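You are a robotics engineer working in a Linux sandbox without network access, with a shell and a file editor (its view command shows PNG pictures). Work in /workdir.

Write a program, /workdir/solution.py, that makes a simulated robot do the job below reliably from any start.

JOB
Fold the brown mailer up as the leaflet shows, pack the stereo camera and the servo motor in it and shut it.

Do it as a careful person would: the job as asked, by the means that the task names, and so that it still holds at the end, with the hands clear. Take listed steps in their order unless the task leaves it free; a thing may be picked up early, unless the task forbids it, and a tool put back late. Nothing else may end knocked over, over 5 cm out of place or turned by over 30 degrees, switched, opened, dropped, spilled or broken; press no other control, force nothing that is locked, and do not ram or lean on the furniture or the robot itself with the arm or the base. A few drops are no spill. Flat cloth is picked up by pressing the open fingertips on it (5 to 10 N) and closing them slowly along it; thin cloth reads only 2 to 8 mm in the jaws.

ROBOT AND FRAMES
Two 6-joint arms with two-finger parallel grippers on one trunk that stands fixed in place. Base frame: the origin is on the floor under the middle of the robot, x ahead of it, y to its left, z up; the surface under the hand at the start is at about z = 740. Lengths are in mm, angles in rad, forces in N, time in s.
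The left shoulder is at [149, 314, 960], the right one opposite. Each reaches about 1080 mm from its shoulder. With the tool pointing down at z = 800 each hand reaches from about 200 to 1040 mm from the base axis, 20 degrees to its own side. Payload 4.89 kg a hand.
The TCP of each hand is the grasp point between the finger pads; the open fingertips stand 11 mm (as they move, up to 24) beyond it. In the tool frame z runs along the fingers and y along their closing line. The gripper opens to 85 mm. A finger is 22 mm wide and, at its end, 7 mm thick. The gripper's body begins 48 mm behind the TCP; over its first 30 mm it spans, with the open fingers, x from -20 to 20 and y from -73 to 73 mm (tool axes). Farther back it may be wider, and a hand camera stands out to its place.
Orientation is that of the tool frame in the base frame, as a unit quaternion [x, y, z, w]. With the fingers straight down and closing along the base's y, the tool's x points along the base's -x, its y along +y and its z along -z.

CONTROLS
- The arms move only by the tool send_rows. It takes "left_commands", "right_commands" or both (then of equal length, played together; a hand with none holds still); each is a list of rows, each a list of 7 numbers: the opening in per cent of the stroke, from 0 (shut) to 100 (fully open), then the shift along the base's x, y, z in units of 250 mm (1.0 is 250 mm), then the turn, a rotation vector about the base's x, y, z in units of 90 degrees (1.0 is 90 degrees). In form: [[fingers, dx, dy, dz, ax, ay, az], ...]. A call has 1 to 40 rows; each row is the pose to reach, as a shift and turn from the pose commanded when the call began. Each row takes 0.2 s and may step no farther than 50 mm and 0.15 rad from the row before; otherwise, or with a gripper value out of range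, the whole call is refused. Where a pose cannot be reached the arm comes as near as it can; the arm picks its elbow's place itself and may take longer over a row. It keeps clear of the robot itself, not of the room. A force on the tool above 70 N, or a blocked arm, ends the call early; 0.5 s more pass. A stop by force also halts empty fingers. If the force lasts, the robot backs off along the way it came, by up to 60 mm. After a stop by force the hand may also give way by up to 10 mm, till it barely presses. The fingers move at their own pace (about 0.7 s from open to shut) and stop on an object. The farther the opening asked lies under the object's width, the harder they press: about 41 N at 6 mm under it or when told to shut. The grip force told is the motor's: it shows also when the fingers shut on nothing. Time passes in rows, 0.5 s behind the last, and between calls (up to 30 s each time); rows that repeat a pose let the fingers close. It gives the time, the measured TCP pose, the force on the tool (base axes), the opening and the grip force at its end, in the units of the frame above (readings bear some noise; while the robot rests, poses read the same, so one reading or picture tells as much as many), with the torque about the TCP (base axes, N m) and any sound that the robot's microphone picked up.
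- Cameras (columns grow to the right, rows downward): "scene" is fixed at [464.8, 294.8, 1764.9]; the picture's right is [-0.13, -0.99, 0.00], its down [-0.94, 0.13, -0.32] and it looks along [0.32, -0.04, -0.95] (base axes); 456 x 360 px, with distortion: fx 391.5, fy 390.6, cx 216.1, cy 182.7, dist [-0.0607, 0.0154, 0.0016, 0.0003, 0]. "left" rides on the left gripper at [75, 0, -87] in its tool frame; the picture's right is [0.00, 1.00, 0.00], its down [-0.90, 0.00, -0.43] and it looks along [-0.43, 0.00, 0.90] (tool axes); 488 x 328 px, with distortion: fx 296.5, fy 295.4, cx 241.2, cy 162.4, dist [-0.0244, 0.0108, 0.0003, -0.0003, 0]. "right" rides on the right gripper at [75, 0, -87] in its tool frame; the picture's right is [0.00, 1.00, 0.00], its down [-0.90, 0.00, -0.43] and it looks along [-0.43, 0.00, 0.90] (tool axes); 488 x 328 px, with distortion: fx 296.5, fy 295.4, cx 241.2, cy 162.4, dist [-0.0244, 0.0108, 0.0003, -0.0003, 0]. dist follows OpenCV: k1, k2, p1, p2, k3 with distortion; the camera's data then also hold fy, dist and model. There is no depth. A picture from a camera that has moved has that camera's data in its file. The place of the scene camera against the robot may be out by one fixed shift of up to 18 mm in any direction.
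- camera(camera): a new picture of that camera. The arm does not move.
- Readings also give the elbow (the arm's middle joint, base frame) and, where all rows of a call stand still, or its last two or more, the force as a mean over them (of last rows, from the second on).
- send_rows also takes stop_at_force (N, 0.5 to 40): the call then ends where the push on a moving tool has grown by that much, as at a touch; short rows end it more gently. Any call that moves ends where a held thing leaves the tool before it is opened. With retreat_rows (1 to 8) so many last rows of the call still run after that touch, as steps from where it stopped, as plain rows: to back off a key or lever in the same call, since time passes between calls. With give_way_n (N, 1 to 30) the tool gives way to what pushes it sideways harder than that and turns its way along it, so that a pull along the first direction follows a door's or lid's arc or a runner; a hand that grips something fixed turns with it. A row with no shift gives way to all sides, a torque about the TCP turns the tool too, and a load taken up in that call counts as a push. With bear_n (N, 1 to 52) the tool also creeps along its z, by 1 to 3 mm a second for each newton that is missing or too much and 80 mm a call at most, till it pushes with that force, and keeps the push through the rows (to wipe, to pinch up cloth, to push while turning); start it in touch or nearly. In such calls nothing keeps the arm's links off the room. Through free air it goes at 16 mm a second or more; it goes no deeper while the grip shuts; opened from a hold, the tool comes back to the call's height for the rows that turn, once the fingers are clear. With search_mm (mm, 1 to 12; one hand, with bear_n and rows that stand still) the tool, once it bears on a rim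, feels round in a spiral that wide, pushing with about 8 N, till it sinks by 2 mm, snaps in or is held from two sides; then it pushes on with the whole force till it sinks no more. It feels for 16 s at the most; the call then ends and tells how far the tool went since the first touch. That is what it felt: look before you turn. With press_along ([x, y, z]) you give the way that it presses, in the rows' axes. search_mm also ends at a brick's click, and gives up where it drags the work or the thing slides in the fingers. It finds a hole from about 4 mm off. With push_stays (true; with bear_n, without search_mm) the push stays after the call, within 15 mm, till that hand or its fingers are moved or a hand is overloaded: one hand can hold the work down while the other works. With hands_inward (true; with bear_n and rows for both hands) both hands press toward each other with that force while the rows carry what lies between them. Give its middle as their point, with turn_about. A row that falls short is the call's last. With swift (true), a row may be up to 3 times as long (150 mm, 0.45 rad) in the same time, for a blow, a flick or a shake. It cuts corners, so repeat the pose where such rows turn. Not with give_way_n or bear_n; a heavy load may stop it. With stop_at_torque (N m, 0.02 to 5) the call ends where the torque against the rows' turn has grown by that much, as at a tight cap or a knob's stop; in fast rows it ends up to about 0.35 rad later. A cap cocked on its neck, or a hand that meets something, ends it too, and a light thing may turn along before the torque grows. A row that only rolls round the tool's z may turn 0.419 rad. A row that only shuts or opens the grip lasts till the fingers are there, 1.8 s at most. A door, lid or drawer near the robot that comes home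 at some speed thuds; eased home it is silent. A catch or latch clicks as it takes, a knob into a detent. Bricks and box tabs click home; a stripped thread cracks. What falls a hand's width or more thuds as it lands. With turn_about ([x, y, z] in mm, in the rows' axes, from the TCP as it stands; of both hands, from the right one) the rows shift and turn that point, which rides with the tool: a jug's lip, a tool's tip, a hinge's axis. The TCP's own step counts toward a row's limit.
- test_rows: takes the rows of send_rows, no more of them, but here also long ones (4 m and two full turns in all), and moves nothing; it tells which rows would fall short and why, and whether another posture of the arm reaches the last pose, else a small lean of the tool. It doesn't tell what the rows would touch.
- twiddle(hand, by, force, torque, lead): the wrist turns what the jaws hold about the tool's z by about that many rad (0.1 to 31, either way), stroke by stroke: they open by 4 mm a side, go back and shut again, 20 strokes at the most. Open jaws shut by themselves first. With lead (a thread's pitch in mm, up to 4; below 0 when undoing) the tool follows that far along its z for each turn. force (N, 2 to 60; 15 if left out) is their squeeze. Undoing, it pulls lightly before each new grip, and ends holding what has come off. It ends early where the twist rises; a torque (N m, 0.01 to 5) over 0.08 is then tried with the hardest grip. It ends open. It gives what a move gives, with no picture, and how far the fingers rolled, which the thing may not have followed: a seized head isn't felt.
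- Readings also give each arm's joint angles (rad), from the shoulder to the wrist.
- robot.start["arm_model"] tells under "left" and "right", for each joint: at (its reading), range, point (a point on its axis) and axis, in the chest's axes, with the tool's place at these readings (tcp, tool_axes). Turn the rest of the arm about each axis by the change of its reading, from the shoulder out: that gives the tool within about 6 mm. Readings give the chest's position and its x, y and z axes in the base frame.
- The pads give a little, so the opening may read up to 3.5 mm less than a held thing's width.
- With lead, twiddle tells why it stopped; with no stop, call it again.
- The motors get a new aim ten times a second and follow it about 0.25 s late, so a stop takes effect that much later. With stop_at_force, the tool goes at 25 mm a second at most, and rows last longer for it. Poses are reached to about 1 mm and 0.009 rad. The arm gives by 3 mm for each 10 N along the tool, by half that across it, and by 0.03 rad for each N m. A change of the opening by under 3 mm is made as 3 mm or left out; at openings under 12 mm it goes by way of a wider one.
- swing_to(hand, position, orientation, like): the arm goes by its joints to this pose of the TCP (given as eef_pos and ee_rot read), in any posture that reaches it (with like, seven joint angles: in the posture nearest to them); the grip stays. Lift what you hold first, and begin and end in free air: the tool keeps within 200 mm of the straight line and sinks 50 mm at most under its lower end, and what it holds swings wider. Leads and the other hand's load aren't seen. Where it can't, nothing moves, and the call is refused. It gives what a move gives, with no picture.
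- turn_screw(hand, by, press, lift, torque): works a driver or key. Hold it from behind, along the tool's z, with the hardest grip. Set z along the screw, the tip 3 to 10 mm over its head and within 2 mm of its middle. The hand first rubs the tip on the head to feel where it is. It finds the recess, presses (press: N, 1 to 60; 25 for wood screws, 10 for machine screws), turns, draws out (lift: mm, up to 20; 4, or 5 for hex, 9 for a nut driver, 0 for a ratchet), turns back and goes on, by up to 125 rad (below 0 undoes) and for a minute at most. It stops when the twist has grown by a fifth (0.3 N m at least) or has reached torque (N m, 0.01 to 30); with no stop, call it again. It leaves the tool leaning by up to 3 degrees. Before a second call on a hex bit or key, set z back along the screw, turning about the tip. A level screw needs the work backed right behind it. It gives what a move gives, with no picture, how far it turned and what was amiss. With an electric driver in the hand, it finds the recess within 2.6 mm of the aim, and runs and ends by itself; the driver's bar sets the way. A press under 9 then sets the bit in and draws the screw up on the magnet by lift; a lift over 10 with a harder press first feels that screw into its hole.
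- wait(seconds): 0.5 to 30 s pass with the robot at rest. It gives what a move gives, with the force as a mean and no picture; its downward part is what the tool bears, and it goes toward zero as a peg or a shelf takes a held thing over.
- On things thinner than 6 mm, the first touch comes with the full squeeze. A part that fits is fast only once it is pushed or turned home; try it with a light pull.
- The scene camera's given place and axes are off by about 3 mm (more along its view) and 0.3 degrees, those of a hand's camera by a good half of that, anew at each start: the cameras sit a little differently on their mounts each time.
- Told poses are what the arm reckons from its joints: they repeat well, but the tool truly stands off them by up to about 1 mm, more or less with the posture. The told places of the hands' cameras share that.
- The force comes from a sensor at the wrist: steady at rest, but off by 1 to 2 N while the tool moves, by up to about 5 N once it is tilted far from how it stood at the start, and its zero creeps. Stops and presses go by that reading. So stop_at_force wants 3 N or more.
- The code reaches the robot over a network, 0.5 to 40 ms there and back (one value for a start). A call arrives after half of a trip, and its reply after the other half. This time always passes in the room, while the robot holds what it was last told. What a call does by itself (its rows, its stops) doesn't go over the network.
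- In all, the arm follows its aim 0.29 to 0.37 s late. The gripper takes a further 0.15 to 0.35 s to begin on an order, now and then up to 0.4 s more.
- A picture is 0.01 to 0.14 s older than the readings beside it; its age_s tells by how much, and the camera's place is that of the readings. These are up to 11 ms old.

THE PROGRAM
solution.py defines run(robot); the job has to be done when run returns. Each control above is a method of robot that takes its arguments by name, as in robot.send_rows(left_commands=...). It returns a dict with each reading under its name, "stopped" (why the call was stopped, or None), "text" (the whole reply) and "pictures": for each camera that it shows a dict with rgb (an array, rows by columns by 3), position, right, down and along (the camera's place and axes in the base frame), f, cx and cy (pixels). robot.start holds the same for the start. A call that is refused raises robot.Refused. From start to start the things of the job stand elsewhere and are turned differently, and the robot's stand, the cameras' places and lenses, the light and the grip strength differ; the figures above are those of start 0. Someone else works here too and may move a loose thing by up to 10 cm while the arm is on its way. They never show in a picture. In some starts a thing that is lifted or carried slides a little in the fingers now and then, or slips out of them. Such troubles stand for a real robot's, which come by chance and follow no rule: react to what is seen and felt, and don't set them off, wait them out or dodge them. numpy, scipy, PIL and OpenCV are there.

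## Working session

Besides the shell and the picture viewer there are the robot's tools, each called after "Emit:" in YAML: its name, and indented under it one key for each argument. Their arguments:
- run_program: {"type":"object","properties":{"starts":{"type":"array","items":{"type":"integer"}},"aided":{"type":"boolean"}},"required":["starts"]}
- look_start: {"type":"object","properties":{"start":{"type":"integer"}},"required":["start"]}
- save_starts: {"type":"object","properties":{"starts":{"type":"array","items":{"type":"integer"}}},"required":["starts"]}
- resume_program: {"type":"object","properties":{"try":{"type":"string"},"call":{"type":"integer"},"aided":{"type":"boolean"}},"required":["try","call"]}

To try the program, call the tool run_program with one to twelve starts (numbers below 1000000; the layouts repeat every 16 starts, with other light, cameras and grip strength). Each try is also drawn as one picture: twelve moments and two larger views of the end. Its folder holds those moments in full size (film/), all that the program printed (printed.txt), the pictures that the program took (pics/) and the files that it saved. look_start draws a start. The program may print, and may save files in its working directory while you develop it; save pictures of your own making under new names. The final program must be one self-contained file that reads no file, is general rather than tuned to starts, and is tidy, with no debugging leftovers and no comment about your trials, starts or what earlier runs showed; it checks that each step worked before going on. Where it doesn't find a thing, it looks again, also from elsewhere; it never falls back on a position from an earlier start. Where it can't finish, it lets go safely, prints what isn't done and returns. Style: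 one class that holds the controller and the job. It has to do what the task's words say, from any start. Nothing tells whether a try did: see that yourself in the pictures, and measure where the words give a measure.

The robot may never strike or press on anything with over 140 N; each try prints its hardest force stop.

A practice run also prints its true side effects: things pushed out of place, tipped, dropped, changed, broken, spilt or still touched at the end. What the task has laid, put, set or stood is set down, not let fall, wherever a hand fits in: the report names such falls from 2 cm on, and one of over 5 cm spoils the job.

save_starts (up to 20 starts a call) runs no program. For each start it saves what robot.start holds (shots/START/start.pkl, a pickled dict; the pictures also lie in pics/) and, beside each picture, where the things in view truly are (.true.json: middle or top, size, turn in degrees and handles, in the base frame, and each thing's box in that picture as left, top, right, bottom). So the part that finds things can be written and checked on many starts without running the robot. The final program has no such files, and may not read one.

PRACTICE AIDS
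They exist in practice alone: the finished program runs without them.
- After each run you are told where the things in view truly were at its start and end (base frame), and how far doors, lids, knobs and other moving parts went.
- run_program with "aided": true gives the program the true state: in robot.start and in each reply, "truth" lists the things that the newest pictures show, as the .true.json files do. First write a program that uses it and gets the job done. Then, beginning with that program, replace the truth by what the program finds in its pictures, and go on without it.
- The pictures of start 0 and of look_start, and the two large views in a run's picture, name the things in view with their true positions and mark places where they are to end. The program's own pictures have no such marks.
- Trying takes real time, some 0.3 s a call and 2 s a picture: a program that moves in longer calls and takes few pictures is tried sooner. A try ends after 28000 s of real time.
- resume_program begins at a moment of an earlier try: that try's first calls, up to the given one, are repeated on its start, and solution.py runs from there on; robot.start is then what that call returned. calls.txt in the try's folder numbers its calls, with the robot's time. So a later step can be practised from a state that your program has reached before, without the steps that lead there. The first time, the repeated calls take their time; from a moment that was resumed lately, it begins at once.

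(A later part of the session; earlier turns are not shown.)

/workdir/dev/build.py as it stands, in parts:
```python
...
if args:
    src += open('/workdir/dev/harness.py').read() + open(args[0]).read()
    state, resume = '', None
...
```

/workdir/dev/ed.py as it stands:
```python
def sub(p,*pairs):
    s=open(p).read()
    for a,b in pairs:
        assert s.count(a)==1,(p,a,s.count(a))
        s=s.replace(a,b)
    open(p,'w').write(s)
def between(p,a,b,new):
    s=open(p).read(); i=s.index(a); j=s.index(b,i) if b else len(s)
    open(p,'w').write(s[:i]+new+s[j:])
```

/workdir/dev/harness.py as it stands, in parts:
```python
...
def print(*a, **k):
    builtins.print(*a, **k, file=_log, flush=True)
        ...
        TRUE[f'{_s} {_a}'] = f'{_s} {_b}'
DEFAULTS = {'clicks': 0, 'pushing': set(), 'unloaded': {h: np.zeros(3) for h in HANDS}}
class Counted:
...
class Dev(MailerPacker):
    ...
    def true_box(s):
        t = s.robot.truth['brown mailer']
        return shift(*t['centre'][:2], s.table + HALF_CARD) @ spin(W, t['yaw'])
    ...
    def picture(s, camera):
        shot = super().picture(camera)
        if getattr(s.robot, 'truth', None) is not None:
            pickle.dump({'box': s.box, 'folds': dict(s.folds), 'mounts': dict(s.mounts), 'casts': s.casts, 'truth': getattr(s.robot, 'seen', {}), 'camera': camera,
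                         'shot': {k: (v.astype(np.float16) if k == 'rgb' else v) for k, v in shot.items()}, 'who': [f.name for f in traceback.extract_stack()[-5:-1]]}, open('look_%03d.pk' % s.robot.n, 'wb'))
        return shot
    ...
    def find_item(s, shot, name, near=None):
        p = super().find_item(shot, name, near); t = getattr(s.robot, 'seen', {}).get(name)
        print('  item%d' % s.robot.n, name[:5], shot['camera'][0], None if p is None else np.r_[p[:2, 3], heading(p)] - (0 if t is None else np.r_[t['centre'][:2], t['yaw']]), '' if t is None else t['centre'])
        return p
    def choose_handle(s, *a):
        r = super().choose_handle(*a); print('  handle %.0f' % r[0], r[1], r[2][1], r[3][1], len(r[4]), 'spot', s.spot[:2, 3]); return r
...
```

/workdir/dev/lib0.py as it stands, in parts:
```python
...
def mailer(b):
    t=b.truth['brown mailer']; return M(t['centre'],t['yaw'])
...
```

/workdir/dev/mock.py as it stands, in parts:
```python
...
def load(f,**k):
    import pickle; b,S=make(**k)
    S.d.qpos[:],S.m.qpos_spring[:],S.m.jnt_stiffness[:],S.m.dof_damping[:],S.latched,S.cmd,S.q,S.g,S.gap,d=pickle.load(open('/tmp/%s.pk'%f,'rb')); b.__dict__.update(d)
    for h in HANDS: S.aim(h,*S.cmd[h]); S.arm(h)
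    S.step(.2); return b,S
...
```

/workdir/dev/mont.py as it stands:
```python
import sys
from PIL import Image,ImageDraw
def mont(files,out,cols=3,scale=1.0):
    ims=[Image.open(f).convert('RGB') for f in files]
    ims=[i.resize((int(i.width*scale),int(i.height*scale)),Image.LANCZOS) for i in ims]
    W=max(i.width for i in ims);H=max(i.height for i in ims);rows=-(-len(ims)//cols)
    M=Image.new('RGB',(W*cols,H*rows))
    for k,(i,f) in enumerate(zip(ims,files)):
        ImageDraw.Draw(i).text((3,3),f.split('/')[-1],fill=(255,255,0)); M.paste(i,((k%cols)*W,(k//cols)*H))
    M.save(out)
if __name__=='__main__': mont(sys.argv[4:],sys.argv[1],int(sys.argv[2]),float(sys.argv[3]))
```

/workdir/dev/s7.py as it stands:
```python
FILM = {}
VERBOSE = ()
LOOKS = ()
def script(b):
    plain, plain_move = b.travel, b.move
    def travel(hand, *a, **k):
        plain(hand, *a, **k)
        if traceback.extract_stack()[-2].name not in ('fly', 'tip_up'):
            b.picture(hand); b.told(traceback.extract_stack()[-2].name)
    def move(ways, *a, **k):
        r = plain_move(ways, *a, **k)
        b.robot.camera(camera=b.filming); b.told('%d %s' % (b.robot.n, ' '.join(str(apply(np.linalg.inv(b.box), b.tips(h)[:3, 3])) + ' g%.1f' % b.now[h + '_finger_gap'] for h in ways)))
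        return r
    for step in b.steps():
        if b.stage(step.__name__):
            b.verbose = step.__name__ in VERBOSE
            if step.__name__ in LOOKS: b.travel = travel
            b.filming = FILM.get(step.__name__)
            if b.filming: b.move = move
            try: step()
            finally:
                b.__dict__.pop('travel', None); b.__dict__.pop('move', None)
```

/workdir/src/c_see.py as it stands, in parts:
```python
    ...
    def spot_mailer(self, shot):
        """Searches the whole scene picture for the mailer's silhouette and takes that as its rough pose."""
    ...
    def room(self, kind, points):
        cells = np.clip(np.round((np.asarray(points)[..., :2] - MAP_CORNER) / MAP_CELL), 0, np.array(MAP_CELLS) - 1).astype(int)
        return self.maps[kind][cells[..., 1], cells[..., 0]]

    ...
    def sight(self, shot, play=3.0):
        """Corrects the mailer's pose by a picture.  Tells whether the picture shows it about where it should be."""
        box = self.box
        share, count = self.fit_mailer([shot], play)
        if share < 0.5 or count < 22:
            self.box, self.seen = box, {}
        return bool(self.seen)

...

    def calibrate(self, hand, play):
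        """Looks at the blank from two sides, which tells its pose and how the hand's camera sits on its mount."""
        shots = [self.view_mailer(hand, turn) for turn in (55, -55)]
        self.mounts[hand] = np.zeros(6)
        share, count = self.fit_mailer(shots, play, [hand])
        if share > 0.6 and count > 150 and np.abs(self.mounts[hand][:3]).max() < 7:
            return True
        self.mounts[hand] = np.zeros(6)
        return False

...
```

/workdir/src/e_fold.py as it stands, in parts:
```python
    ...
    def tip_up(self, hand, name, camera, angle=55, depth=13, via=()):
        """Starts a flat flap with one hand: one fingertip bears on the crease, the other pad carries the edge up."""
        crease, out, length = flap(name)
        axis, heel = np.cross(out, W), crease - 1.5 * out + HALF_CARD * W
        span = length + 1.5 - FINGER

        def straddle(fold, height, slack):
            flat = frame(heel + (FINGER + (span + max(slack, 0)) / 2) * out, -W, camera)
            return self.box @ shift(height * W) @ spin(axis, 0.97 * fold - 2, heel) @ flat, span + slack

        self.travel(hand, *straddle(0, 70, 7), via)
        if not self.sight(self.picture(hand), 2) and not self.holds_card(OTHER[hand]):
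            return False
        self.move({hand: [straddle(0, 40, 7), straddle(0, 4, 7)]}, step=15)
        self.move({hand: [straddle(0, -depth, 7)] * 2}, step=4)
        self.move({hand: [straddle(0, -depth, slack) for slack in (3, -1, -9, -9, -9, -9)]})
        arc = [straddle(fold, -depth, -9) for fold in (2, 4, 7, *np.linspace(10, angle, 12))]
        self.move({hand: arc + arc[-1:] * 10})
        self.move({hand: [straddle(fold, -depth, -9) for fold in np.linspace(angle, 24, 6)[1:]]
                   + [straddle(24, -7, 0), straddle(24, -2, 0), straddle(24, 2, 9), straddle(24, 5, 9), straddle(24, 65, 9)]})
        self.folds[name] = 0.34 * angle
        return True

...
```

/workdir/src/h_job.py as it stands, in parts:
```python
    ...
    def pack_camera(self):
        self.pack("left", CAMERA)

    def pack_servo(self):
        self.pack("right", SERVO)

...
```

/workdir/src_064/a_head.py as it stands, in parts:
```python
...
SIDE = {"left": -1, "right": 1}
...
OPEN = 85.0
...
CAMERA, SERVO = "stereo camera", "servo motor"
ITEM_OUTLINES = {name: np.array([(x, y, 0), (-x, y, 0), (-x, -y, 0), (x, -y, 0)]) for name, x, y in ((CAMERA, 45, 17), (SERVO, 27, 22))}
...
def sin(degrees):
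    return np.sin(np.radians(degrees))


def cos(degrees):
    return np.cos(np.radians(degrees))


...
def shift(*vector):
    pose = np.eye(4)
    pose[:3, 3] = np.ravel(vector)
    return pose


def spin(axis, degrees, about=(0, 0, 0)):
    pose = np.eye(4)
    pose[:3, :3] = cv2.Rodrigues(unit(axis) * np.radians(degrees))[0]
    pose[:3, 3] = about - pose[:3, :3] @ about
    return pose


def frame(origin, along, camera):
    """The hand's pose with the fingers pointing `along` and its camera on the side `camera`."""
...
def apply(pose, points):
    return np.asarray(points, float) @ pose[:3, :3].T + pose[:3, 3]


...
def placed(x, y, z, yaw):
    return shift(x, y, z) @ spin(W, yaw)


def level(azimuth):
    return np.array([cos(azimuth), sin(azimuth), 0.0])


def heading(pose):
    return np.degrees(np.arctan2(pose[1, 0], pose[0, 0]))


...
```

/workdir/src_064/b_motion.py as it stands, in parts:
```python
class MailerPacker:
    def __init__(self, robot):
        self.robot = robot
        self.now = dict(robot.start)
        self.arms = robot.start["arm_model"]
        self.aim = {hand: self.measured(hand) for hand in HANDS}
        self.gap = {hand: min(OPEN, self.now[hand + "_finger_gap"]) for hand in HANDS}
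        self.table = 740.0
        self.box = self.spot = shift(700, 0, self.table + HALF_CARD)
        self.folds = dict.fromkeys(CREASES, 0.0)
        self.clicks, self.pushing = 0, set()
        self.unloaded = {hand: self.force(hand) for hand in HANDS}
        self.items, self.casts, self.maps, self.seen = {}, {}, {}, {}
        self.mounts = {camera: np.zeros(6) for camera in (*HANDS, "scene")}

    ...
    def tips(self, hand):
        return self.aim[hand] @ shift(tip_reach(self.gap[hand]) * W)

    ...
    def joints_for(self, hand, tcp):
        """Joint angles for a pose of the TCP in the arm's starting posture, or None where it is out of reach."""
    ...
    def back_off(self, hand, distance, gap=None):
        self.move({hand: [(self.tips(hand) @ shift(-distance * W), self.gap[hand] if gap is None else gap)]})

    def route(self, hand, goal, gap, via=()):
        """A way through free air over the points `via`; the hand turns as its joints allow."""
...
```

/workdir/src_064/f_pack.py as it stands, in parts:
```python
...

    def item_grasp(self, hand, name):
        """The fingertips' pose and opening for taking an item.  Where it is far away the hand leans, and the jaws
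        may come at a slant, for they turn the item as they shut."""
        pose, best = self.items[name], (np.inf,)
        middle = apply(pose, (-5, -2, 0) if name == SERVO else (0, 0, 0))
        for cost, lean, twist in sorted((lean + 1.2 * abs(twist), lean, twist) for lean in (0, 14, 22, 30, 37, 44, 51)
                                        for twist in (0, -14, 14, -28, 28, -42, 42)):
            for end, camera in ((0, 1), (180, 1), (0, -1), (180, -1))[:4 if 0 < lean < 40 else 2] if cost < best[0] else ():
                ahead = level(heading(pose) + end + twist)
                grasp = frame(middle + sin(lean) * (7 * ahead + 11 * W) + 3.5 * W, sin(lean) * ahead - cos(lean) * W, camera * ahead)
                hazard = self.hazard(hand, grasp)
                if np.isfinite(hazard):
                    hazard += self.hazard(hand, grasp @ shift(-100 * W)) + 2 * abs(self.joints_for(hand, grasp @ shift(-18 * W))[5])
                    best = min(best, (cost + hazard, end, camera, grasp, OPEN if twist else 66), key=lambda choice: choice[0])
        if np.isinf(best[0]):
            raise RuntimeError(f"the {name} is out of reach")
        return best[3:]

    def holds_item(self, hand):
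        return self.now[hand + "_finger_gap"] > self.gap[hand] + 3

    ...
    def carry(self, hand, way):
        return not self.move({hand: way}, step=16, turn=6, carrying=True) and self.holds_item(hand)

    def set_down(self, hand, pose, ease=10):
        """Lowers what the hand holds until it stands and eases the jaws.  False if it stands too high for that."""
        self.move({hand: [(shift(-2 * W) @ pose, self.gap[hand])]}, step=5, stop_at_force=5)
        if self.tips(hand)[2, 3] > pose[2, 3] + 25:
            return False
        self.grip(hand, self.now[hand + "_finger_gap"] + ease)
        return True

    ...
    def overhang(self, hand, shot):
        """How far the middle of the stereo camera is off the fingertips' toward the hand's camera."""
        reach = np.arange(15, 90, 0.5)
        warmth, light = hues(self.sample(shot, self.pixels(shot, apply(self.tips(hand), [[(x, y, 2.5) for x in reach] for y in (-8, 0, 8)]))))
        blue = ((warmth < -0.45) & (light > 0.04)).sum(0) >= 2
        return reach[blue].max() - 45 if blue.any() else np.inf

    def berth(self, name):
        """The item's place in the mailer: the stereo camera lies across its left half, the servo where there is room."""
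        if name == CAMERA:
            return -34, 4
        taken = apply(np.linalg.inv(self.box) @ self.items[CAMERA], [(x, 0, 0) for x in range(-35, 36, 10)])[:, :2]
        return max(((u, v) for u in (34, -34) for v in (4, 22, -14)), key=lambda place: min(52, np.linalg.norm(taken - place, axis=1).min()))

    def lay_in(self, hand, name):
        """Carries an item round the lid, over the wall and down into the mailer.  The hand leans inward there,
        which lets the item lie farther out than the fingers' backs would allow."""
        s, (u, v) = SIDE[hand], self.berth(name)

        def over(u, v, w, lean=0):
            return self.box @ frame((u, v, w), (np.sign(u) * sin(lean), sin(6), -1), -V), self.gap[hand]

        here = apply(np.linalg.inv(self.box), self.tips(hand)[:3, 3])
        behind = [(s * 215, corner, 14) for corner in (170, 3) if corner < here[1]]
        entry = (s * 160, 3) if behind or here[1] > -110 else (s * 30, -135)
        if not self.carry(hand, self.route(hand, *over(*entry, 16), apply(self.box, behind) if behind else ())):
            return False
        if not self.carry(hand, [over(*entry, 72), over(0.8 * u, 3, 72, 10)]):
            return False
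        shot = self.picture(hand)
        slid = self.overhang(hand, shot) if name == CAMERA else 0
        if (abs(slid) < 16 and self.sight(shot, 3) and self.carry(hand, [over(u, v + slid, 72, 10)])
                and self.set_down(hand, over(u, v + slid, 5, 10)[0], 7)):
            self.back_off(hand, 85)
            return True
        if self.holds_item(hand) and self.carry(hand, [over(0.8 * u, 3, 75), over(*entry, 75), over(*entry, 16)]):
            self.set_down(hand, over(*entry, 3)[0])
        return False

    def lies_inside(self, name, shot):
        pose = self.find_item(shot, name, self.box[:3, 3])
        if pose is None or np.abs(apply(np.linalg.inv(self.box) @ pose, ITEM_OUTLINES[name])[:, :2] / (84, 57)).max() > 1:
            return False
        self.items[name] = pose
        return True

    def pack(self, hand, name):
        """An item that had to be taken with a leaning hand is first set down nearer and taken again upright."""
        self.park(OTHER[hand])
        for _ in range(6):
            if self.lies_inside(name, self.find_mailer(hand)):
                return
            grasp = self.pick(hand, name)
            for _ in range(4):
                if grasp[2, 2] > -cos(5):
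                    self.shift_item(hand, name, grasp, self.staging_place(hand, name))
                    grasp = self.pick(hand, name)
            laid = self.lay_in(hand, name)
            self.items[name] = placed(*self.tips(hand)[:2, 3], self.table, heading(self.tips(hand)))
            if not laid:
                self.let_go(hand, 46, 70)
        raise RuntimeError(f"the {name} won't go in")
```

Emit:
resume_program:
  try: "069_start36"
  call: 19
  aided: true

```text
start 36: the program ran to its end; ended at 65 s after 22 calls; force stops 0; side effects: none; picture: runs/070_start36/film.png
truly, at the start (base frame, mm): brown mailer middle [715.0, 139.0, 741.0], turned 159.0 degrees; stereo camera middle [1025.0, 136.0, 750.0], turned 119.0 degrees; brown mailer inside top [713.0, 135.0, 743.0], turned 159.0 degrees; servo motor middle [448.0, 20.0, 749.0], turned -177.0 degrees; mailer leaflet middle [775.0, -251.0, 873.0], turned -179.0 degrees; brown mailer tuck flap middle [626.0, -88.0, 741.0], turned to -0.0 degrees (shut 90.0, open 0.0); brown mailer left lid wing middle [746.0, -51.0, 741.0], turned to 0.0 degrees (shut 90.0, open 0.0); brown mailer lid middle [654.0, -15.0, 741.0], turned to -0.0 degrees (shut 90.0, open 0.0); brown mailer right inner wall middle [544.0, 206.0, 741.0], turned to 0.0 degrees (shut 90.0, open 0.0); brown mailer right front ear middle [643.0, 255.0, 741.0], turned to -0.0 degrees (shut 90.0, open 0.0); brown mailer right wall top middle [574.0, 194.0, 741.0], turned to 0.0 degrees (shut 90.0, open 0.0); brown mailer right lid wing middle [562.0, 20.0, 741.0], turned to 0.0 degrees (shut 90.0, open 0.0); brown mailer right outer wall middle [605.0, 182.0, 741.0], turned to -0.0 degrees (shut 90.0, open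 0.0); brown mailer left back ear middle [786.0, 23.0, 741.0], turned to 0.0 degrees (shut 90.0, open 0.0); brown mailer back wall middle [684.0, 61.0, 741.0], turned to -0.0 degrees (shut 90.0, open 0.0); wiring chart middle [790.0, -466.0, 880.0], turned 0.0 degrees
truly, at the end (base frame, mm): brown mailer middle [713.0, 140.0, 742.0], turned 159.0 degrees; stereo camera middle [1025.0, 136.0, 750.0], turned 119.0 degrees; brown mailer inside top [711.0, 136.0, 743.0], turned 159.0 degrees; servo motor middle [243.0, -13.0, 749.0], turned 90.0 degrees; brown mailer right inner wall middle [544.0, 206.0, 751.0], turned to 20.4 degrees (shut 90.0, open 0.0); brown mailer right wall top middle [572.0, 195.0, 742.0], turned to -1.4 degrees (shut 90.0, open 0.0); brown mailer right outer wall middle [603.0, 183.0, 742.0], turned to -0.0 degrees (shut 90.0, open 0.0); brown mailer right front ear middle [641.0, 256.0, 742.0], turned to -0.0 degrees (shut 90.0, open 0.0); brown mailer right back ear middle [582.0, 103.0, 742.0], turned to 0.0 degrees (shut 90.0, open 0.0); brown mailer right lid wing middle [561.0, 21.0, 742.0], turned to -0.0 degrees (shut 90.0, open 0.0); brown mailer front wall middle [743.0, 217.0, 742.0], turned to 0.0 degrees (shut 90.0, open 0.0); brown mailer back wall middle [682.0, 62.0, 742.0], turned to 0.0 degrees (shut 90.0, open 0.0); brown mailer lid middle [653.0, -14.0, 742.0], turned to -0.0 degrees (shut 90.0, open 0.0); brown mailer left outer wall middle [823.0, 97.0, 742.0], turned to 0.1 degrees (shut 90.0, open 0.0); brown mailer left front ear middle [844.0, 177.0, 742.0], turned to 0.1 degrees (shut 90.0, open 0.0); brown mailer left back ear middle [784.0, 24.0, 742.0], turned to 0.1 degrees (shut 90.0, open 0.0)
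truly, parts that move: brown mailer tuck flap turns from 90 (shut) to 0 (open) degrees: -0 at the start, -0 to -0 on the way, 0 at the end; brown mailer left lid wing turns from 90 (shut) to 0 (open) degrees: 0 at the start, 0 to 0 on the way, 0 at the end; brown mailer lid turns from 90 (shut) to 0 (open) degrees: -0 at the start, -0 to -0 on the way, -0 at the end; brown mailer right inner wall turns from 90 (shut) to 0 (open) degrees: 0 at the start, 0 to 54.9 on the way, 20.4 at the end; brown mailer right front ear turns from 90 (shut) to 0 (open) degrees: -0 at the start, -0 to -0 on the way, -0 at the end; brown mailer right wall top turns from 90 (shut) to 0 (open) degrees: 0 at the start, -1.4 to 0 on the way, -1.4 at the end; brown mailer right lid wing turns from 90 (shut) to 0 (open) degrees: 0 at the start, 0 to 0 on the way, -0 at the end; brown mailer right outer wall turns from 90 (shut) to 0 (open) degrees: -0 at the start, -0.2 to -0 on the way, -0 at the end
```

```bash
cd /workdir && cat runs/070_start36/log.txt | cut -c1-220; cd runs/070_start36/pics;  python3 ../../../dev/mont.py /tmp/m.png 3 1 $(ls *left.png | tail -10 | sed -n '1p;2p;4p;5p;6p;9p')
```

```text
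== bring_blank call 19 t 39
  handle 65 right inner -1.0 -1.0 31 spot [425.   5.]
  fit21 tip_up l 0.78/40 moved [ 2.3 -0.  -0.2] err [ 1.3  0.2 -0.4]  |
 tip 23 [537.8 208.7 764.9] [538.3 208.  745.7] L[1. 0. 0.] g58.8/0 0.0 [ 0.2  0.5  0.   2.1  2.6  1.6 -1.8]
 tip 25 [538.9 208.1 759.3] [538.3 208.  728.7] L[ 3.  1. 27.] g62.0/9 0.1 [ 0.2  0.5  0.   2.1  2.6  1.6 -1.8]
  row g55.0 [540.9 207.4 760.2] [540.1 207.3 728.8] L[ 3.  1. 27.] g58.0/8 [0.15, 0.25, 0.01]
  row g51.0 [542.1 206.9 761.3] [541.5 206.7 728.9] L[ 4. -2. 28.] g53.6/9 [0.08, 0.35, 0.01]
  row g43.0 [540.8 207.4 762. ] [541.5 206.7 728.9] L[ 9.  0. 28.] g48.8/20 [-0.11, -0.22, 0.05]
  row g43.0 [540.8 207.4 762. ] [541.5 206.7 728.9] L[ 9.  1. 28.] g48.8/20 [-0.16, -0.24, 0.02]
  row g43.0 [540.8 207.4 762. ] [541.5 206.7 728.9] L[ 9.  1. 28.] g48.4/20 [0.01, -0.21, -0.01]
  row g43.0 [540.8 207.4 762. ] [541.5 206.7 728.9] L[ 9.  0. 28.] g48.4/20 [-0.05, -0.26, -0.02]
 tip 39 [570.5 195.7 780.1] [552.9 202.3 755.4] L[ 2. -2. 29.] g48.8/20 54.9 [ 0.2  0.9  0.   1.2  1.2  1.7 -1.7]
 tip 41 [546.2 205.2 838.9] [539.7 207.5 821.4] L[ 0. -0. -1.] g61.6/0 20.4 [ 0.2  0.5  0.   1.7  1.9  1.6 -1.7]
== end call 41 t 65
```

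View /tmp/m.png

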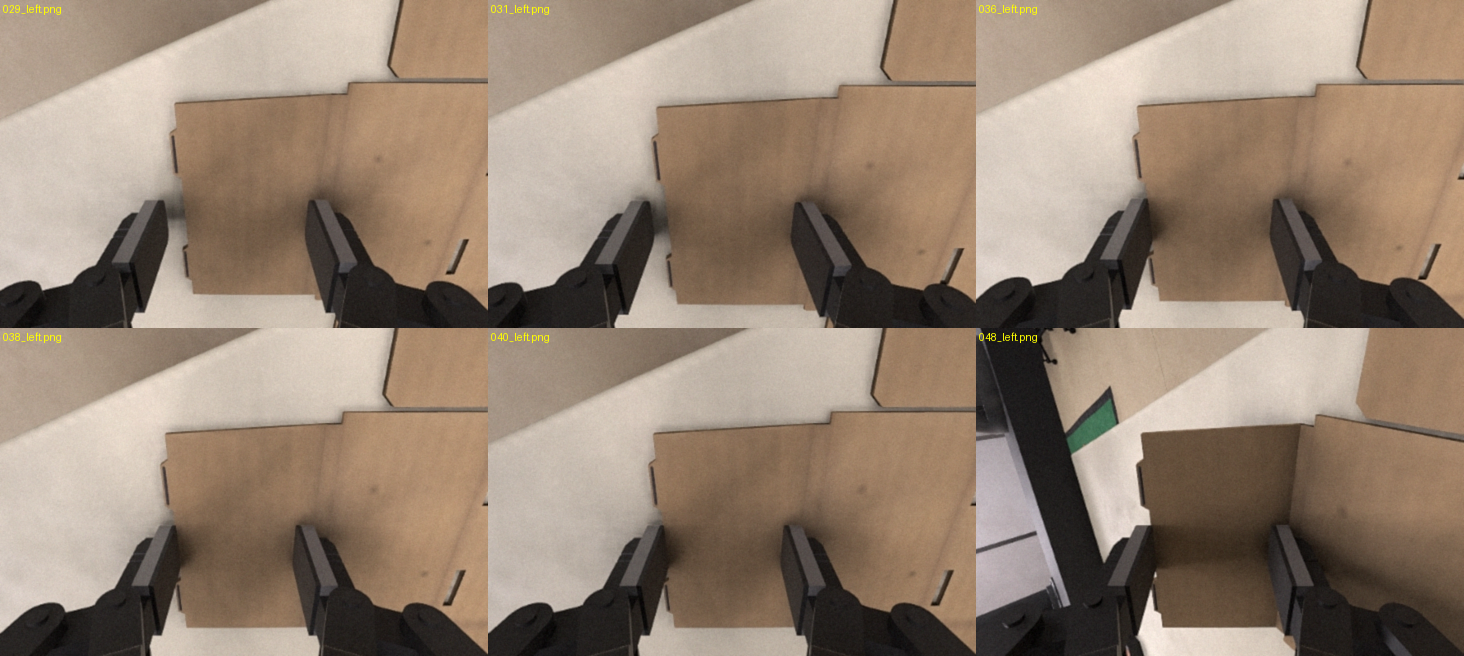

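```bash
cd /workdir && grep -E 'servo|==' runs/069_start40/log.txt | cut -c1-150 | tr '\n' ';' | sed 's/  */ /g'; echo; sed -n '/== pack_camera/,/== pack_servo/p' runs/069_start41/log.txt | cut -c1-170
cat > /tmp/e.py <<'EOF'
exec(open('/workdir/dev/ed.py').read())
sub('src/e_fold.py', ('for slack in (3, -1, -9, -9, -9, -9)]})', 'for slack in np.repeat((3.5, 0, -3.5, -9), 4)]})'))
between('src/f_pack.py', '    def item_grasp(self, hand, name):', '    def holds_item(', '''    def item_grasp(self, hand, name):
        """The fingertips' pose and opening for taking an item.  Where it is far away the hand leans, the jaws may
        come at a slant, for they turn the item as they shut, and the stereo camera may be taken by its near end."""
        pose, best = self.items[name], (np.inf,)
        middle = apply(pose, (-5, -2, 0) if name == SERVO else (0, 0, 0))
        for cost, lean, twist, short in sorted(
                (lean + 1.2 * abs(twist) + 2 * short, lean, twist, short) for lean in (0, 14, 22, 30, 37, 44, 51)
                for twist in (0, -14, 14, -28, 28, -42, 42) for short in (0, 18, 34) if not short or name == CAMERA and lean > 25):
            for end, camera in ((0, 1), (180, 1), (0, -1), (180, -1))[:4 if 0 < lean < 40 else 2] if cost < best[0] else ():
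                ahead, spot = level(heading(pose) + end + twist), middle - short * level(heading(pose) + end)
                grasp = frame(spot + sin(lean) * (7 * ahead + 11 * W) + 3.5 * W, sin(lean) * ahead - cos(lean) * W, camera * ahead)
                hazard = self.hazard(hand, grasp)
                if np.isfinite(hazard):
                    hazard += self.hazard(hand, grasp @ shift(-100 * W)) + 2 * abs(self.joints_for(hand, grasp @ shift(-18 * W))[5])
                    best = min(best, (cost + hazard, end, camera, grasp, OPEN if twist else 66), key=lambda choice: choice[0])
        if np.isinf(best[0]):
            raise RuntimeError(f"the {name} is out of reach")
        return best[3:]

''')
EOF
python3 /tmp/e.py; cat > /tmp/r.py <<'EOF'
exec(open('/workdir/dev/off.py').read())
d=pickle.load(open('/workdir/runs/069_start38/state_pack_camera.pk','rb'))[1]
b=MailerPacker.__new__(MailerPacker); b.__dict__.update(d)
for r in (1020,1040,1060,1080,1100):
    row=[]
    for az in range(-90,90,20):
        b.items[CAMERA]=placed(*(np.array([60,420])+r*level(-16)[:2]),740,-16+az); t=time.time()
        try:
            g,_=b.item_grasp('left',CAMERA); row.append('%2d/%2d'%(np.degrees(np.arccos(-g[2,2])),np.linalg.norm((g-b.items[CAMERA])[:2,3])))
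        except RuntimeError: row.append('  -  ')
    print(r,*row,'%.1f'%(time.time()-t))
EOF
python3 /tmp/r.py
```

```text
== survey call 0 t 0; item8 servo l [ 0. -0.6 -1.6] [489.0, 71.0, 749.0]; item8 servo s [ 1.8 -0.3 4. ] [489.0, 71.0, 749.0];== clear_work_spot call 8 t 16; item10 servo l [ 1.3 0.2 -0.3] [489.0, 71.0, 749.0];== bring_blank call 19 t 40;== fold_front_wall call 56 t 130;== fold_back_wall call 79 t 187;== fold_left_ears call 111 t 257;== fold_right_ears call 136 t 316;== raise_side_walls call 169 t 393;== lock_right_wall call 205 t 463;== lock_left_wall call 225 t 514;== pack_camera call 240 t 555;== pack_servo call 269 t 628; item272 servo r None [241.0, -19.0, 749.0]; item274 servo r [-0.5 0. 0. ] [241.0, -19.0, 749.0]; item282 servo r [0. 5.5 0. ] [253.0, -104.0, 749.0]; item284 servo r [0. 0.5 0. ] [253.0, -104.0, 749.0]; item297 servo r [ 2.1 -0.9 -1. ] [422.0, -24.0, 752.0];== fold_wings call 297 t 679;== shut call 333 t 776;== end call 353 t 834;
== pack_camera call 209 t 509
  fit212 find_mailer l 0.99/252 moved [ 0.6 -1.1  0.2] err [-0.2 -0.6  0.7]  |
  item212 stere l None [985.0, 553.0, 750.0]
  item214 stere l [ -0.9  -0.5 179.5] [985.0, 553.0, 750.0]
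  item225 stere l [ -0.5   0.8 179.8] [870.0, 538.0, 750.0]
  fit232 lay_in l 0.02/2 moved [-0.   1.3  0.1] err [-71.2  -0.3 -11.1]  |
   [234] stopped in row 3 (left hand): the force on the tool changed by as much as was asked; the commanded pose now lies on the row's line, as far along as the tool got
  fit239 find_mailer l 0.24/60 moved [ 8.4  4.  10.7] err [-63.6   1.   -1.6]  |
  fit241 find_mailer s 0.67/296 moved [-2.7  2.5 -0.2] err [0.9 8.7 0.8]  |
  fit243 find_mailer l 0.92/178 moved [-0.3 -8.5 -1. ] err [ 0.6  0.3 -0.2]  |
  item243 stere l None [511.0, 237.0, 750.0]
  item245 stere l [  0.8   0.9 180.1] [511.0, 237.0, 750.0]
  fit252 lay_in l 0.76/85 moved [-1.5  0.6  0.1] err [-0.9  0.9 -0.2]  |
   [254] stopped in row 14 (left hand): the force on the tool changed by as much as was asked; the commanded pose now lies on the row's line, as far along as the tool got
  fit258 find_mailer l 0.97/244 moved [ 1.  -1.3 -0. ] err [ 0.1 -0.4 -0.2]  |
  item258 stere l [  0.9  -0.2 180. ] [528.0, 42.0, 753.0]
== pack_servo call 258 t 608
1020   -   44/ 4 37/ 4 36/ 4 29/ 3 29/ 3 36/ 4 43/ 4 37/ 4 1.1
1040   -   44/ 4 44/ 4 50/ 5 36/ 4 37/ 4 36/ 4 43/ 4 50/14 2.0
1060   -     -   50/ 5 50/12 50/ 5 37/13 50/ 5 43/29   -   2.3
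1080   -     -   50/30 44/29 50/12 44/29 44/30   -     -   2.3
1100   -     -     -     -     -     -     -     -     -   2.3
```

```bash
cd /workdir && cat > /tmp/e.py <<'EOF'
exec(open('/workdir/dev/ed.py').read())
between('src/f_pack.py', '    def berth(self, name):', '    def pack(', '''    def berth(self, name):
        """The item's place in the mailer: the stereo camera lies across its left half, the servo where there is room."""
        if name == CAMERA:
            return -34, 4
        taken = apply(self.packed[CAMERA], [(x, 0, 0) for x in range(-35, 36, 10)])[:, :2]
        return max(((u, v) for u in (34, -34) for v in (4, 22, -14)), key=lambda place: min(52, np.linalg.norm(taken - place, axis=1).min()))

    def lay_in(self, hand, name):
        """Carries an item round the lid, over the wall and down into the mailer.  The hand leans inward there,
        which lets the item lie farther out than the fingers' backs would allow."""
        s, (u, v) = SIDE[hand], self.berth(name)

        def over(u, v, w, lean=0):
            return self.box @ frame((u, v, w), (np.sign(u) * sin(lean), sin(6), -1), -V), self.gap[hand]

        def to_entry(w, via=()):
            return (self.carry(hand, self.route(hand, *over(*entry, w), via))
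                    and (not self.mailer_moved() or self.carry(hand, [over(*entry, w)])))

        here = apply(np.linalg.inv(self.box), self.tips(hand)[:3, 3])
        behind = [apply(self.box, (s * 215, corner, 14)) for corner in (170, 3) if corner < here[1]]
        entry = (s * 160, 3) if behind or here[1] > -110 and s * here[0] > 110 else (s * 30, -135)
        if not (to_entry(16, behind) and self.carry(hand, [over(*entry, 72), over(0.8 * u, 3, 72, 10)])):
            return False
        shot = self.picture(hand)
        slid = self.overhang(hand, shot) if name == CAMERA else 0
        if (abs(slid) < 16 and self.sight(shot, 4) and self.carry(hand, [over(u, v + slid, 72, 10)])
                and self.set_down(hand, over(u, v + slid, 5, 10)[0], 7)):
            self.back_off(hand, 85)
            return True
        if self.holds_item(hand) and self.carry(hand, [over(0.8 * u, 3, 75)]) and to_entry(75):
            self.set_down(hand, over(*entry, 3)[0])
        return False

    def lies_inside(self, name, shot):
        pose = self.find_item(shot, name, self.box[:3, 3])
        if pose is None or np.abs(apply(np.linalg.inv(self.box) @ pose, ITEM_OUTLINES[name])[:, :2] / (84, 57)).max() > 1:
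            return False
        self.packed[name] = np.linalg.inv(self.box) @ pose
        return True

''')
sub('src/a_head.py', ('self.items, self.casts, self.maps, self.seen = {}, {}, {}, {}', 'self.items, self.packed, self.casts, self.maps, self.seen = {}, {}, {}, {}, {}'))
sub('src/c_see.py', ('''    def calibrate(self, hand, play):''', '''    def mailer_moved(self):
        """Whether the scene camera shows the mailer a little way from where it was.  If so, that is its new pose."""
        box, scene = self.box, self.picture("scene")
        self.spot_mailer(scene)
        off = np.linalg.inv(box) @ self.box
        if 18 < np.linalg.norm(off[:2, 3]) < 160 and abs(heading(off)) < 50:
            self.sight(scene, 5)
            return True
        self.box = box
        return False

    def calibrate(self, hand, play):'''))
sub('dev/harness.py', ("DEFAULTS = {'clicks': 0,", "DEFAULTS = {'packed': {}, 'clicks': 0,"),
 ("    def choose_handle(s, *a):", """    def spot_mailer(s, shot):
        old = s.box; top = super().spot_mailer(shot); D = np.linalg.inv(old) @ s.box; e = ''
        if 'brown mailer' in s.robot.truth: E = np.linalg.inv(s.true_box()) @ s.box; e = 'err %s' % np.r_[E[:2, 3], heading(E)]
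        print('  spot%d %.2f moved %s' % (s.robot.n, top, np.r_[D[:2, 3], heading(D)]), e); return top
    def choose_handle(s, *a):"""))
EOF
python3 /tmp/e.py; python3 dev/build.py dev/s7.py 69_38 pack_camera -fold_wings
```

```text
resume try 069_start38 call 224Traceback (most recent call last):
  File "/tmp/e.py", line 44, in <module>
    sub('src/a_head.py', ('self.items, self.casts, self.maps, self.seen = {}, {}, {}, {}', 'self.items, self.packed, self.casts, self.maps, self.seen = {}, {}, {}, {}, {}'))
    ~~~^^^^^^^^^^^^^^^^^^^^^^^^^^^^^^^^^^^^^^^^^^^^^^^^^^^^^^^^^^^^^^^^^^^^^^^^^^^^^^^^^^^^^^^^^^^^^^^^^^^^^^^^^^^^^^^^^^^^^^^^^^^^^^^^^^^^^^^^^^^^^^^^^^^^^^^^^^^^^^^^^^^^^^
  File "<string>", line 4, in sub
AssertionError: ('src/a_head.py', 'self.items, self.casts, self.maps, self.seen = {}, {}, {}, {}', 0)
```

Emit:
resume_program:
  try: "069_start38"
  call: 224
  aided: true

```text
start 38: the program ran to its end; ended at 632 s after 33 calls; force stops 0; side effects: stereo camera is still touched; picture: runs/071_start38/film.png
truly, at the start (base frame, mm): brown mailer middle [767.0, 108.0, 741.0], turned 80.0 degrees; stereo camera middle [1045.0, 99.0, 750.0], turned 126.0 degrees; brown mailer inside top [763.0, 109.0, 743.0], turned 80.0 degrees; servo motor middle [586.0, -41.0, 749.0], turned 45.0 degrees; mailer leaflet middle [757.0, -225.0, 873.0], turned -169.0 degrees; brown mailer right lid wing middle [620.0, 233.0, 741.0], turned to 0.0 degrees (shut 90.0, open 0.0); brown mailer left lid wing middle [587.0, 39.0, 741.0], turned to 0.0 degrees (shut 90.0, open 0.0); brown mailer left back ear middle [668.0, 15.0, 741.0], turned to 0.0 degrees (shut 90.0, open 0.0); brown mailer left inner wall middle [737.0, -73.0, 741.0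], turned to 0.0 degrees (shut 90.0, open 0.0); brown mailer right back ear middle [705.0, 229.0, 741.0], turned to 0.0 degrees (shut 90.0, open 0.0); brown mailer left wall top middle [742.0, -41.0, 741.0], turned to 0.0 degrees (shut 90.0, open 0.0); brown mailer tuck flap middle [527.0, 149.0, 741.0], turned to -0.0 degrees (shut 90.0, open 0.0); brown mailer lid middle [604.0, 136.0, 741.0], turned to -0.0 degrees (shut 90.0, open 0.0); brown mailer left outer wall middle [748.0, -8.0, 741.0], turned to -0.0 degrees (shut 90.0, open 0.0); stapler arm middle [309.0, -340.0, 781.0], turned to -0.0 degrees (shut 0.0, open 9.0); brown mailer right inner wall middle [798.0, 288.0, 741.0], turned to -0.0 degrees (shut 90.0, open 0.0)
truly, at the end (base frame, mm): brown mailer middle [426.0, 3.0, 741.0], turned -90.0 degrees; stereo camera middle [427.0, 163.0, 765.0], turned -180.0 degrees; brown mailer inside top [430.0, 3.0, 743.0], turned -90.0 degrees; servo motor middle [252.0, -22.0, 749.0], turned -90.0 degrees; brown mailer left outer wall middle [426.0, 91.0, 771.0], turned to 89.5 degrees (shut 90.0, open 0.0); brown mailer left wall top middle [426.0, 88.0, 800.0], turned to 92.1 degrees (shut 90.0, open 0.0); brown mailer left lid wing middle [461.0, 81.0, 854.0], turned to 85.1 degrees (shut 90.0, open 0.0); brown mailer front wall middle [373.0, 3.0, 771.0], turned to 90.7 degrees (shut 90.0, open 0.0); brown mailer back wall middle [481.0, 3.0, 771.0], turned to 89.2 degrees (shut 90.0, open 0.0); brown mailer lid middle [483.0, 3.0, 853.0], turned to -1.1 degrees (shut 90.0, open 0.0); brown mailer tuck flap middle [485.0, 3.0, 931.0], turned to 0.3 degrees (shut 90.0, open 0.0); brown mailer right inner wall middle [426.0, -79.0, 771.0], turned to 88.3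 degrees (shut 90.0, open 0.0); brown mailer right wall top middle [426.0, -83.0, 800.0], turned to 91.0 degrees (shut 90.0, open 0.0); brown mailer right lid wing middle [483.0, -96.0, 853.0], turned to 0.1 degrees (shut 90.0, open 0.0); stapler arm middle [309.0, -340.0, 781.0], turned to -0.0 degrees (shut 0.0, open 9.0); stapler middle [310.0, -340.0, 756.0], turned 160.0 degrees
truly, parts that move: brown mailer right lid wing turns from 90 (shut) to 0 (open) degrees: 0 at the start, 0 to 0.1 on the way, 0.1 at the end; brown mailer left lid wing turns from 90 (shut) to 0 (open) degrees: 0 at the start, 0 to 159.1 on the way, 85.1 at the end; brown mailer left back ear turns from 90 (shut) to 0 (open) degrees: 0 at the start, -1.5 to 134.6 on the way, 89.5 at the end; brown mailer left inner wall turns from 90 (shut) to 0 (open) degrees: 0 at the start, 0 to 140.2 on the way, 87.2 at the end; brown mailer right back ear turns from 90 (shut) to 0 (open) degrees: 0 at the start, 0 to 136.3 on the way, 89.5 at the end; brown mailer left wall top turns from 90 (shut) to 0 (open) degrees: 0 at the start, -1.4 to 93.4 on the way, 92.1 at the end; brown mailer tuck flap turns from 90 (shut) to 0 (open) degrees: -0 at the start, -0 to 0.5 on the way, 0.3 at the end; brown mailer lid turns from 90 (shut) to 0 (open) degrees: -0 at the start, -8.6 to 0.2 on the way, -1.1 at the end
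```

```bash
cd /workdir && cat runs/071_start38/log.txt | cut -c1-150
```

```text
== pack_camera call 224 t 545
  fit227 find_mailer l 0.84/208 moved [ 0.  -1.3  0.1] err [-0.5 -0.1  0.2]  |lw85
  item227 stere l None [1045.0, 99.0, 750.0]
  item229 stere l [-0.2  0.7  0.1] [1045.0, 99.0, 750.0]
  item237 stere l [-0.7  2.5 -0.7] [1052.0, 51.0, 750.0]
  item239 stere l [-1.   1.1 -0.3] [1052.0, 51.0, 750.0]
  item250 stere l [-0.1 -0.4  0.3] [826.0, 144.0, 750.0]
FAILED AttributeError("'Dev' object has no attribute 'mailer_moved'") call 255 pack_camera:1347/pack:1205/lay_in:1175/to_entry:1170
  T fail b89 f90 lbe89 lfe89 li87 lo89 lt92 lw85 ri88 rt91 | d [0.5 0.1] -0 z741 tilt0 
```

```bash
cd /workdir && grep -n 'self.items, ' src/a_head.py src/b_motion.py; cat > /tmp/e.py <<'EOF'
exec(open('/workdir/dev/ed.py').read())
sub('src/b_motion.py', ('self.items, self.casts, self.maps, self.seen = {}, {}, {}, {}', 'self.items, self.packed, self.casts, self.maps, self.seen = {}, {}, {}, {}, {}'))
sub('src/c_see.py', ('''    def calibrate(self, hand, play):''', '''    def mailer_moved(self):
        """Whether the scene camera shows the mailer a little way from where it was.  If so, that is its new pose."""
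        box, scene = self.box, self.picture("scene")
        self.spot_mailer(scene)
        off = np.linalg.inv(box) @ self.box
        if 18 < np.linalg.norm(off[:2, 3]) < 160 and abs(heading(off)) < 50:
            self.sight(scene, 5)
            return True
        self.box = box
        return False

    def calibrate(self, hand, play):'''))
sub('dev/harness.py', ("DEFAULTS = {'clicks': 0,", "DEFAULTS = {'packed': {}, 'clicks': 0,"),
 ("    def choose_handle(s, *a):", """    def spot_mailer(s, shot):
        old = s.box; top = super().spot_mailer(shot); D = np.linalg.inv(old) @ s.box; e = ''
        if 'brown mailer' in s.robot.truth: E = np.linalg.inv(s.true_box()) @ s.box; e = 'err %s' % np.r_[E[:2, 3], heading(E)]
        print('  spot%d %.2f moved %s' % (s.robot.n, top, np.r_[D[:2, 3], heading(D)]), e); return top
    def choose_handle(s, *a):"""))
EOF
python3 /tmp/e.py; cat > dev/s9.py <<'EOF'
def script(b):
    plain = b.lay_in; offs = {CAMERA: [(70, 30, 12)], SERVO: [(-40, 70, -10)]}
    def lay_in(hand, name):
        if offs[name]:
            u, v, a = offs[name].pop(); b.box = b.box @ shift(u, v, 0) @ spin(W, a); print('  belief off', u, v, a)
        return plain(hand, name)
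    b.lay_in = lay_in
    b.skip = None
    b.pack_camera(); b.pack_servo(); del b.lay_in
EOF
python3 dev/build.py dev/s9.py 69_38 pack_camera
```

```text
src/b_motion.py:14:        self.items, self.casts, self.maps, self.seen = {}, {}, {}, {}
resume try 069_start38 call 224
```

Emit:
resume_program:
  try: "069_start38"
  call: 224
  aided: true

```text
start 38: the program ran to its end; ended at 775 s after 126 calls; force stops 0; side effects: none; picture: runs/072_start38/film.png
truly, at the start (base frame, mm): brown mailer middle [767.0, 108.0, 741.0], turned 80.0 degrees; stereo camera middle [1045.0, 99.0, 750.0], turned 126.0 degrees; brown mailer inside top [763.0, 109.0, 743.0], turned 80.0 degrees; servo motor middle [586.0, -41.0, 749.0], turned 45.0 degrees; mailer leaflet middle [757.0, -225.0, 873.0], turned -169.0 degrees; brown mailer right lid wing middle [620.0, 233.0, 741.0], turned to 0.0 degrees (shut 90.0, open 0.0); brown mailer left lid wing middle [587.0, 39.0, 741.0], turned to 0.0 degrees (shut 90.0, open 0.0); brown mailer left back ear middle [668.0, 15.0, 741.0], turned to 0.0 degrees (shut 90.0, open 0.0); brown mailer left inner wall middle [737.0, -73.0, 741.0], turned to 0.0 degrees (shut 90.0, open 0.0); brown mailer right back ear middle [705.0, 229.0, 741.0], turned to 0.0 degrees (shut 90.0, open 0.0); brown mailer left wall top middle [742.0, -41.0, 741.0], turned to 0.0 degrees (shut 90.0, open 0.0); brown mailer tuck flap middle [527.0, 149.0, 741.0], turned to -0.0 degrees (shut 90.0, open 0.0); brown mailer lid middle [604.0, 136.0, 741.0], turned to -0.0 degrees (shut 90.0, open 0.0); brown mailer left outer wall middle [748.0, -8.0, 741.0], turned to -0.0 degrees (shut 90.0, open 0.0); stapler arm middle [309.0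, -340.0, 781.0], turned to -0.0 degrees (shut 0.0, open 9.0); brown mailer right inner wall middle [798.0, 288.0, 741.0], turned to -0.0 degrees (shut 90.0, open 0.0)
truly, at the end (base frame, mm): brown mailer middle [436.0, -271.0, 741.0], turned -106.0 degrees; stereo camera middle [466.0, -125.0, 750.0], turned 168.0 degrees; brown mailer inside top [439.0, -273.0, 743.0], turned -106.0 degrees; servo motor middle [252.0, -22.0, 749.0], turned -90.0 degrees; brown mailer left wall top middle [460.0, -190.0, 800.0], turned to 90.8 degrees (shut 90.0, open 0.0); brown mailer left lid wing middle [489.0, -205.0, 853.0], turned to 85.2 degrees (shut 90.0, open 0.0); brown mailer left outer wall middle [460.0, -186.0, 771.0], turned to 89.5 degrees (shut 90.0, open 0.0); brown mailer left front ear middle [431.0, -181.0, 769.0], turned to 89.5 degrees (shut 90.0, open 0.0); brown mailer left inner wall middle [458.0, -193.0, 771.0], turned to 88.5 degrees (shut 90.0, open 0.0); brown mailer left back ear middle [489.0, -198.0, 770.0], turned to 89.5 degrees (shut 90.0, open 0.0); brown mailer lid middle [488.0, -287.0, 853.0], turned to 0.4 degrees (shut 90.0, open 0.0); brown mailer front wall middle [384.0, -256.0, 771.0], turned to 90.5 degrees (shut 90.0, open 0.0); brown mailer back wall middle [488.0, -287.0, 771.0], turned to 89.6 degrees (shut 90.0, open 0.0); brown mailer tuck flap middle [488.0, -287.0, 931.0], turned to 0.3 degrees (shut 90.0, open 0.0); brown mailer right wall top middle [412.0, -353.0, 800.0], turned to 90.8 degrees (shut 90.0, open 0.0); brown mailer right inner wall middle [413.0, -350.0, 771.0], turned to 88.5 degrees (shut 90.0, open 0.0)
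truly, parts that move: brown mailer right lid wing turns from 90 (shut) to 0 (open) degrees: 0 at the start, 0 to 0.1 on the way, 0.1 at the end; brown mailer left lid wing turns from 90 (shut) to 0 (open) degrees: 0 at the start, 0 to 93.7 on the way, 85.2 at the end; brown mailer left back ear turns from 90 (shut) to 0 (open) degrees: 0 at the start, 0 to 89.5 on the way, 89.5 at the end; brown mailer left inner wall turns from 90 (shut) to 0 (open) degrees: 0 at the start, 0 to 88.5 on the way, 88.5 at the end; brown mailer right back ear turns from 90 (shut) to 0 (open) degrees: 0 at the start, 0 to 0 on the way, 0 at the end; brown mailer left wall top turns from 90 (shut) to 0 (open) degrees: 0 at the start, 0 to 92.1 on the way, 90.8 at the end; brown mailer tuck flap turns from 90 (shut) to 0 (open) degrees: -0 at the start, -0 to 0.3 on the way, 0.3 at the end; brown mailer lid turns from 90 (shut) to 0 (open) degrees: -0 at the start, -1.1 to 0.9 on the way, 0.4 at the end
```

```bash
cd /workdir && cat runs/072_start38/log.txt | cut -c1-150
```

```text
  fit227 find_mailer l 0.84/209 moved [ 0.2 -1.9  0.1] err [-0.3 -0.7  0.2]  |lw85
  item227 stere l None [1045.0, 99.0, 750.0]
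  item229 stere l [-0.2  0.7  0.3] [1045.0, 99.0, 750.0]
   [233] stopped in row 2 (left hand): the held thing left the tool; the commanded pose is now the measured one
  item238 stere l [-0.7  2.6 -0.4] [1056.0, 49.0, 750.0]
  item240 stere l [-0.9  0.6 -0.3] [1056.0, 49.0, 750.0]
  item251 stere l [-0.   0.3 -0.2] [842.0, 132.0, 750.0]
  belief off 70 30 12
  spot257 0.48 moved [-21.6 -21.5  -9.2] err [-1. -1.  1.]
  fit257 mailer_moved s 0.54/214 moved [ 1.6  1.2 -1. ] err [0.6 0.2 0. ]  |lw93
  fit260 lay_in l 0.21/22 moved [ 0.9 10.4 -4.1] err [-68.    0.1   0.9]  |lw89
  spot263 0.81 moved [73.7  6.1 -2. ] err [3.9 2.2 3. ]
  fit263 mailer_moved s 0.68/242 moved [-3.9 -1.7 -3.1] err [ 0.   0.3 -0.1]  |lw85
   [265] stopped in row 15 (left hand): the force on the tool changed by as much as was asked; the commanded pose now lies on the row's line, as far a
  fit270 find_mailer l 0.88/218 moved [ 0.4 -0.9  0.1] err [ 0.4 -0.6 -0. ]  |lw85
  item270 stere l None [448.0, 38.0, 750.0]
  item272 stere l [ 1.1  0.7 -0.2] [448.0, 38.0, 750.0]
  spot278 0.48 moved [3.5 2.8 0. ] err [ 3.9  2.2 -0. ]
  fit280 lay_in l 0.21/21 moved [ 0.7 10.8 -4.1] err [-68.   -0.3   0.9]  |lw90
  spot283 0.68 moved [73.4  6.5 -3. ] err [3.8 1.5 2. ]
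  fit283 mailer_moved s 0.62/218 moved [-4.2 -1.3 -2.4] err [-0.3  0.1 -0.4]  |lw85
   [285] stopped in row 15 (left hand): the force on the tool changed by as much as was asked; the commanded pose now lies on the row's line, as far a
  fit290 find_mailer l 0.86/214 moved [-0.6 -0.8  0.3] err [-0.9 -0.6 -0.1]  |lw85
  item290 stere l [ -1. -10.   8.] [465.0, -33.0, 750.0]
  item292 stere l [ 0.1  0.5 -0.1] [465.0, -33.0, 750.0]
  spot298 0.35 moved [ 0.  0. -0.] err [-0.9 -0.6 -0.1]
  fit300 lay_in l 0.23/24 moved [ 1.9  9.3 -3.5] err [-66.4  -0.5   1.4]  |lw90
  spot303 0.48 moved [90.3  4.3 -3.9] err [19.9  2.6  1. ]
  fit303 mailer_moved s 0.48/163 moved [-18.6  -1.5  -0.9] err [1.4 0.7 0.1]  |lw85
   [305] stopped in row 15 (left hand): the force on the tool changed by as much as was asked; the commanded pose now lies on the row's line, as far a
  fit310 find_mailer l 0.77/181 moved [-13.8  -1.   -0.9] err [-0.7 -0.2  0.1]  |lw85
  item310 stere l [0.2 0.7 0.1] [466.0, -125.0, 750.0]
  item312 stere l [ 1.   0.  -0.3] [466.0, -125.0, 750.0]
   [314] stopped in row 13 (left hand): the force on the tool changed by as much as was asked; the commanded pose now lies on the row's line, as far a
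  item318 stere l [ 0.5  0.6 -0.3] [466.0, -125.0, 750.0]
   [320] stopped in row 13 (left hand): the force on the tool changed by as much as was asked; the commanded pose now lies on the row's line, as far a
   wait 324
  item326 stere l [ 1.1 -0.  -0.1] [466.0, -125.0, 750.0]
   [328] stopped in row 13 (left hand): the force on the tool changed by as much as was asked; the commanded pose now lies on the row's line, as far a
  item332 stere l [ 1.3  0.2 -0.3] [466.0, -125.0, 750.0]
   [334] stopped in row 13 (left hand): the force on the tool changed by as much as was asked; the commanded pose now lies on the row's line, as far a
  item338 stere l [ 1.1  0.2 -0.1] [466.0, -125.0, 750.0]
   [340] stopped in row 13 (left hand): the force on the tool changed by as much as was asked; the commanded pose now lies on the row's line, as far a
  item344 stere l [ 0.9  0.2 -0.1] [466.0, -125.0, 750.0]
   [346] stopped in row 13 (left hand): the force on the tool changed by as much as was asked; the commanded pose now lies on the row's line, as far a
FAILED RuntimeError("the stereo camera can't be picked up") call 348 pack_camera:1358/pack:1211/pick:1117
  T fail b89 f90 lbe89 lfe89 li88 lo89 lt90 lw85 ri88 rt90 | d [3.7 5. ] -3 z741 tilt0 
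```

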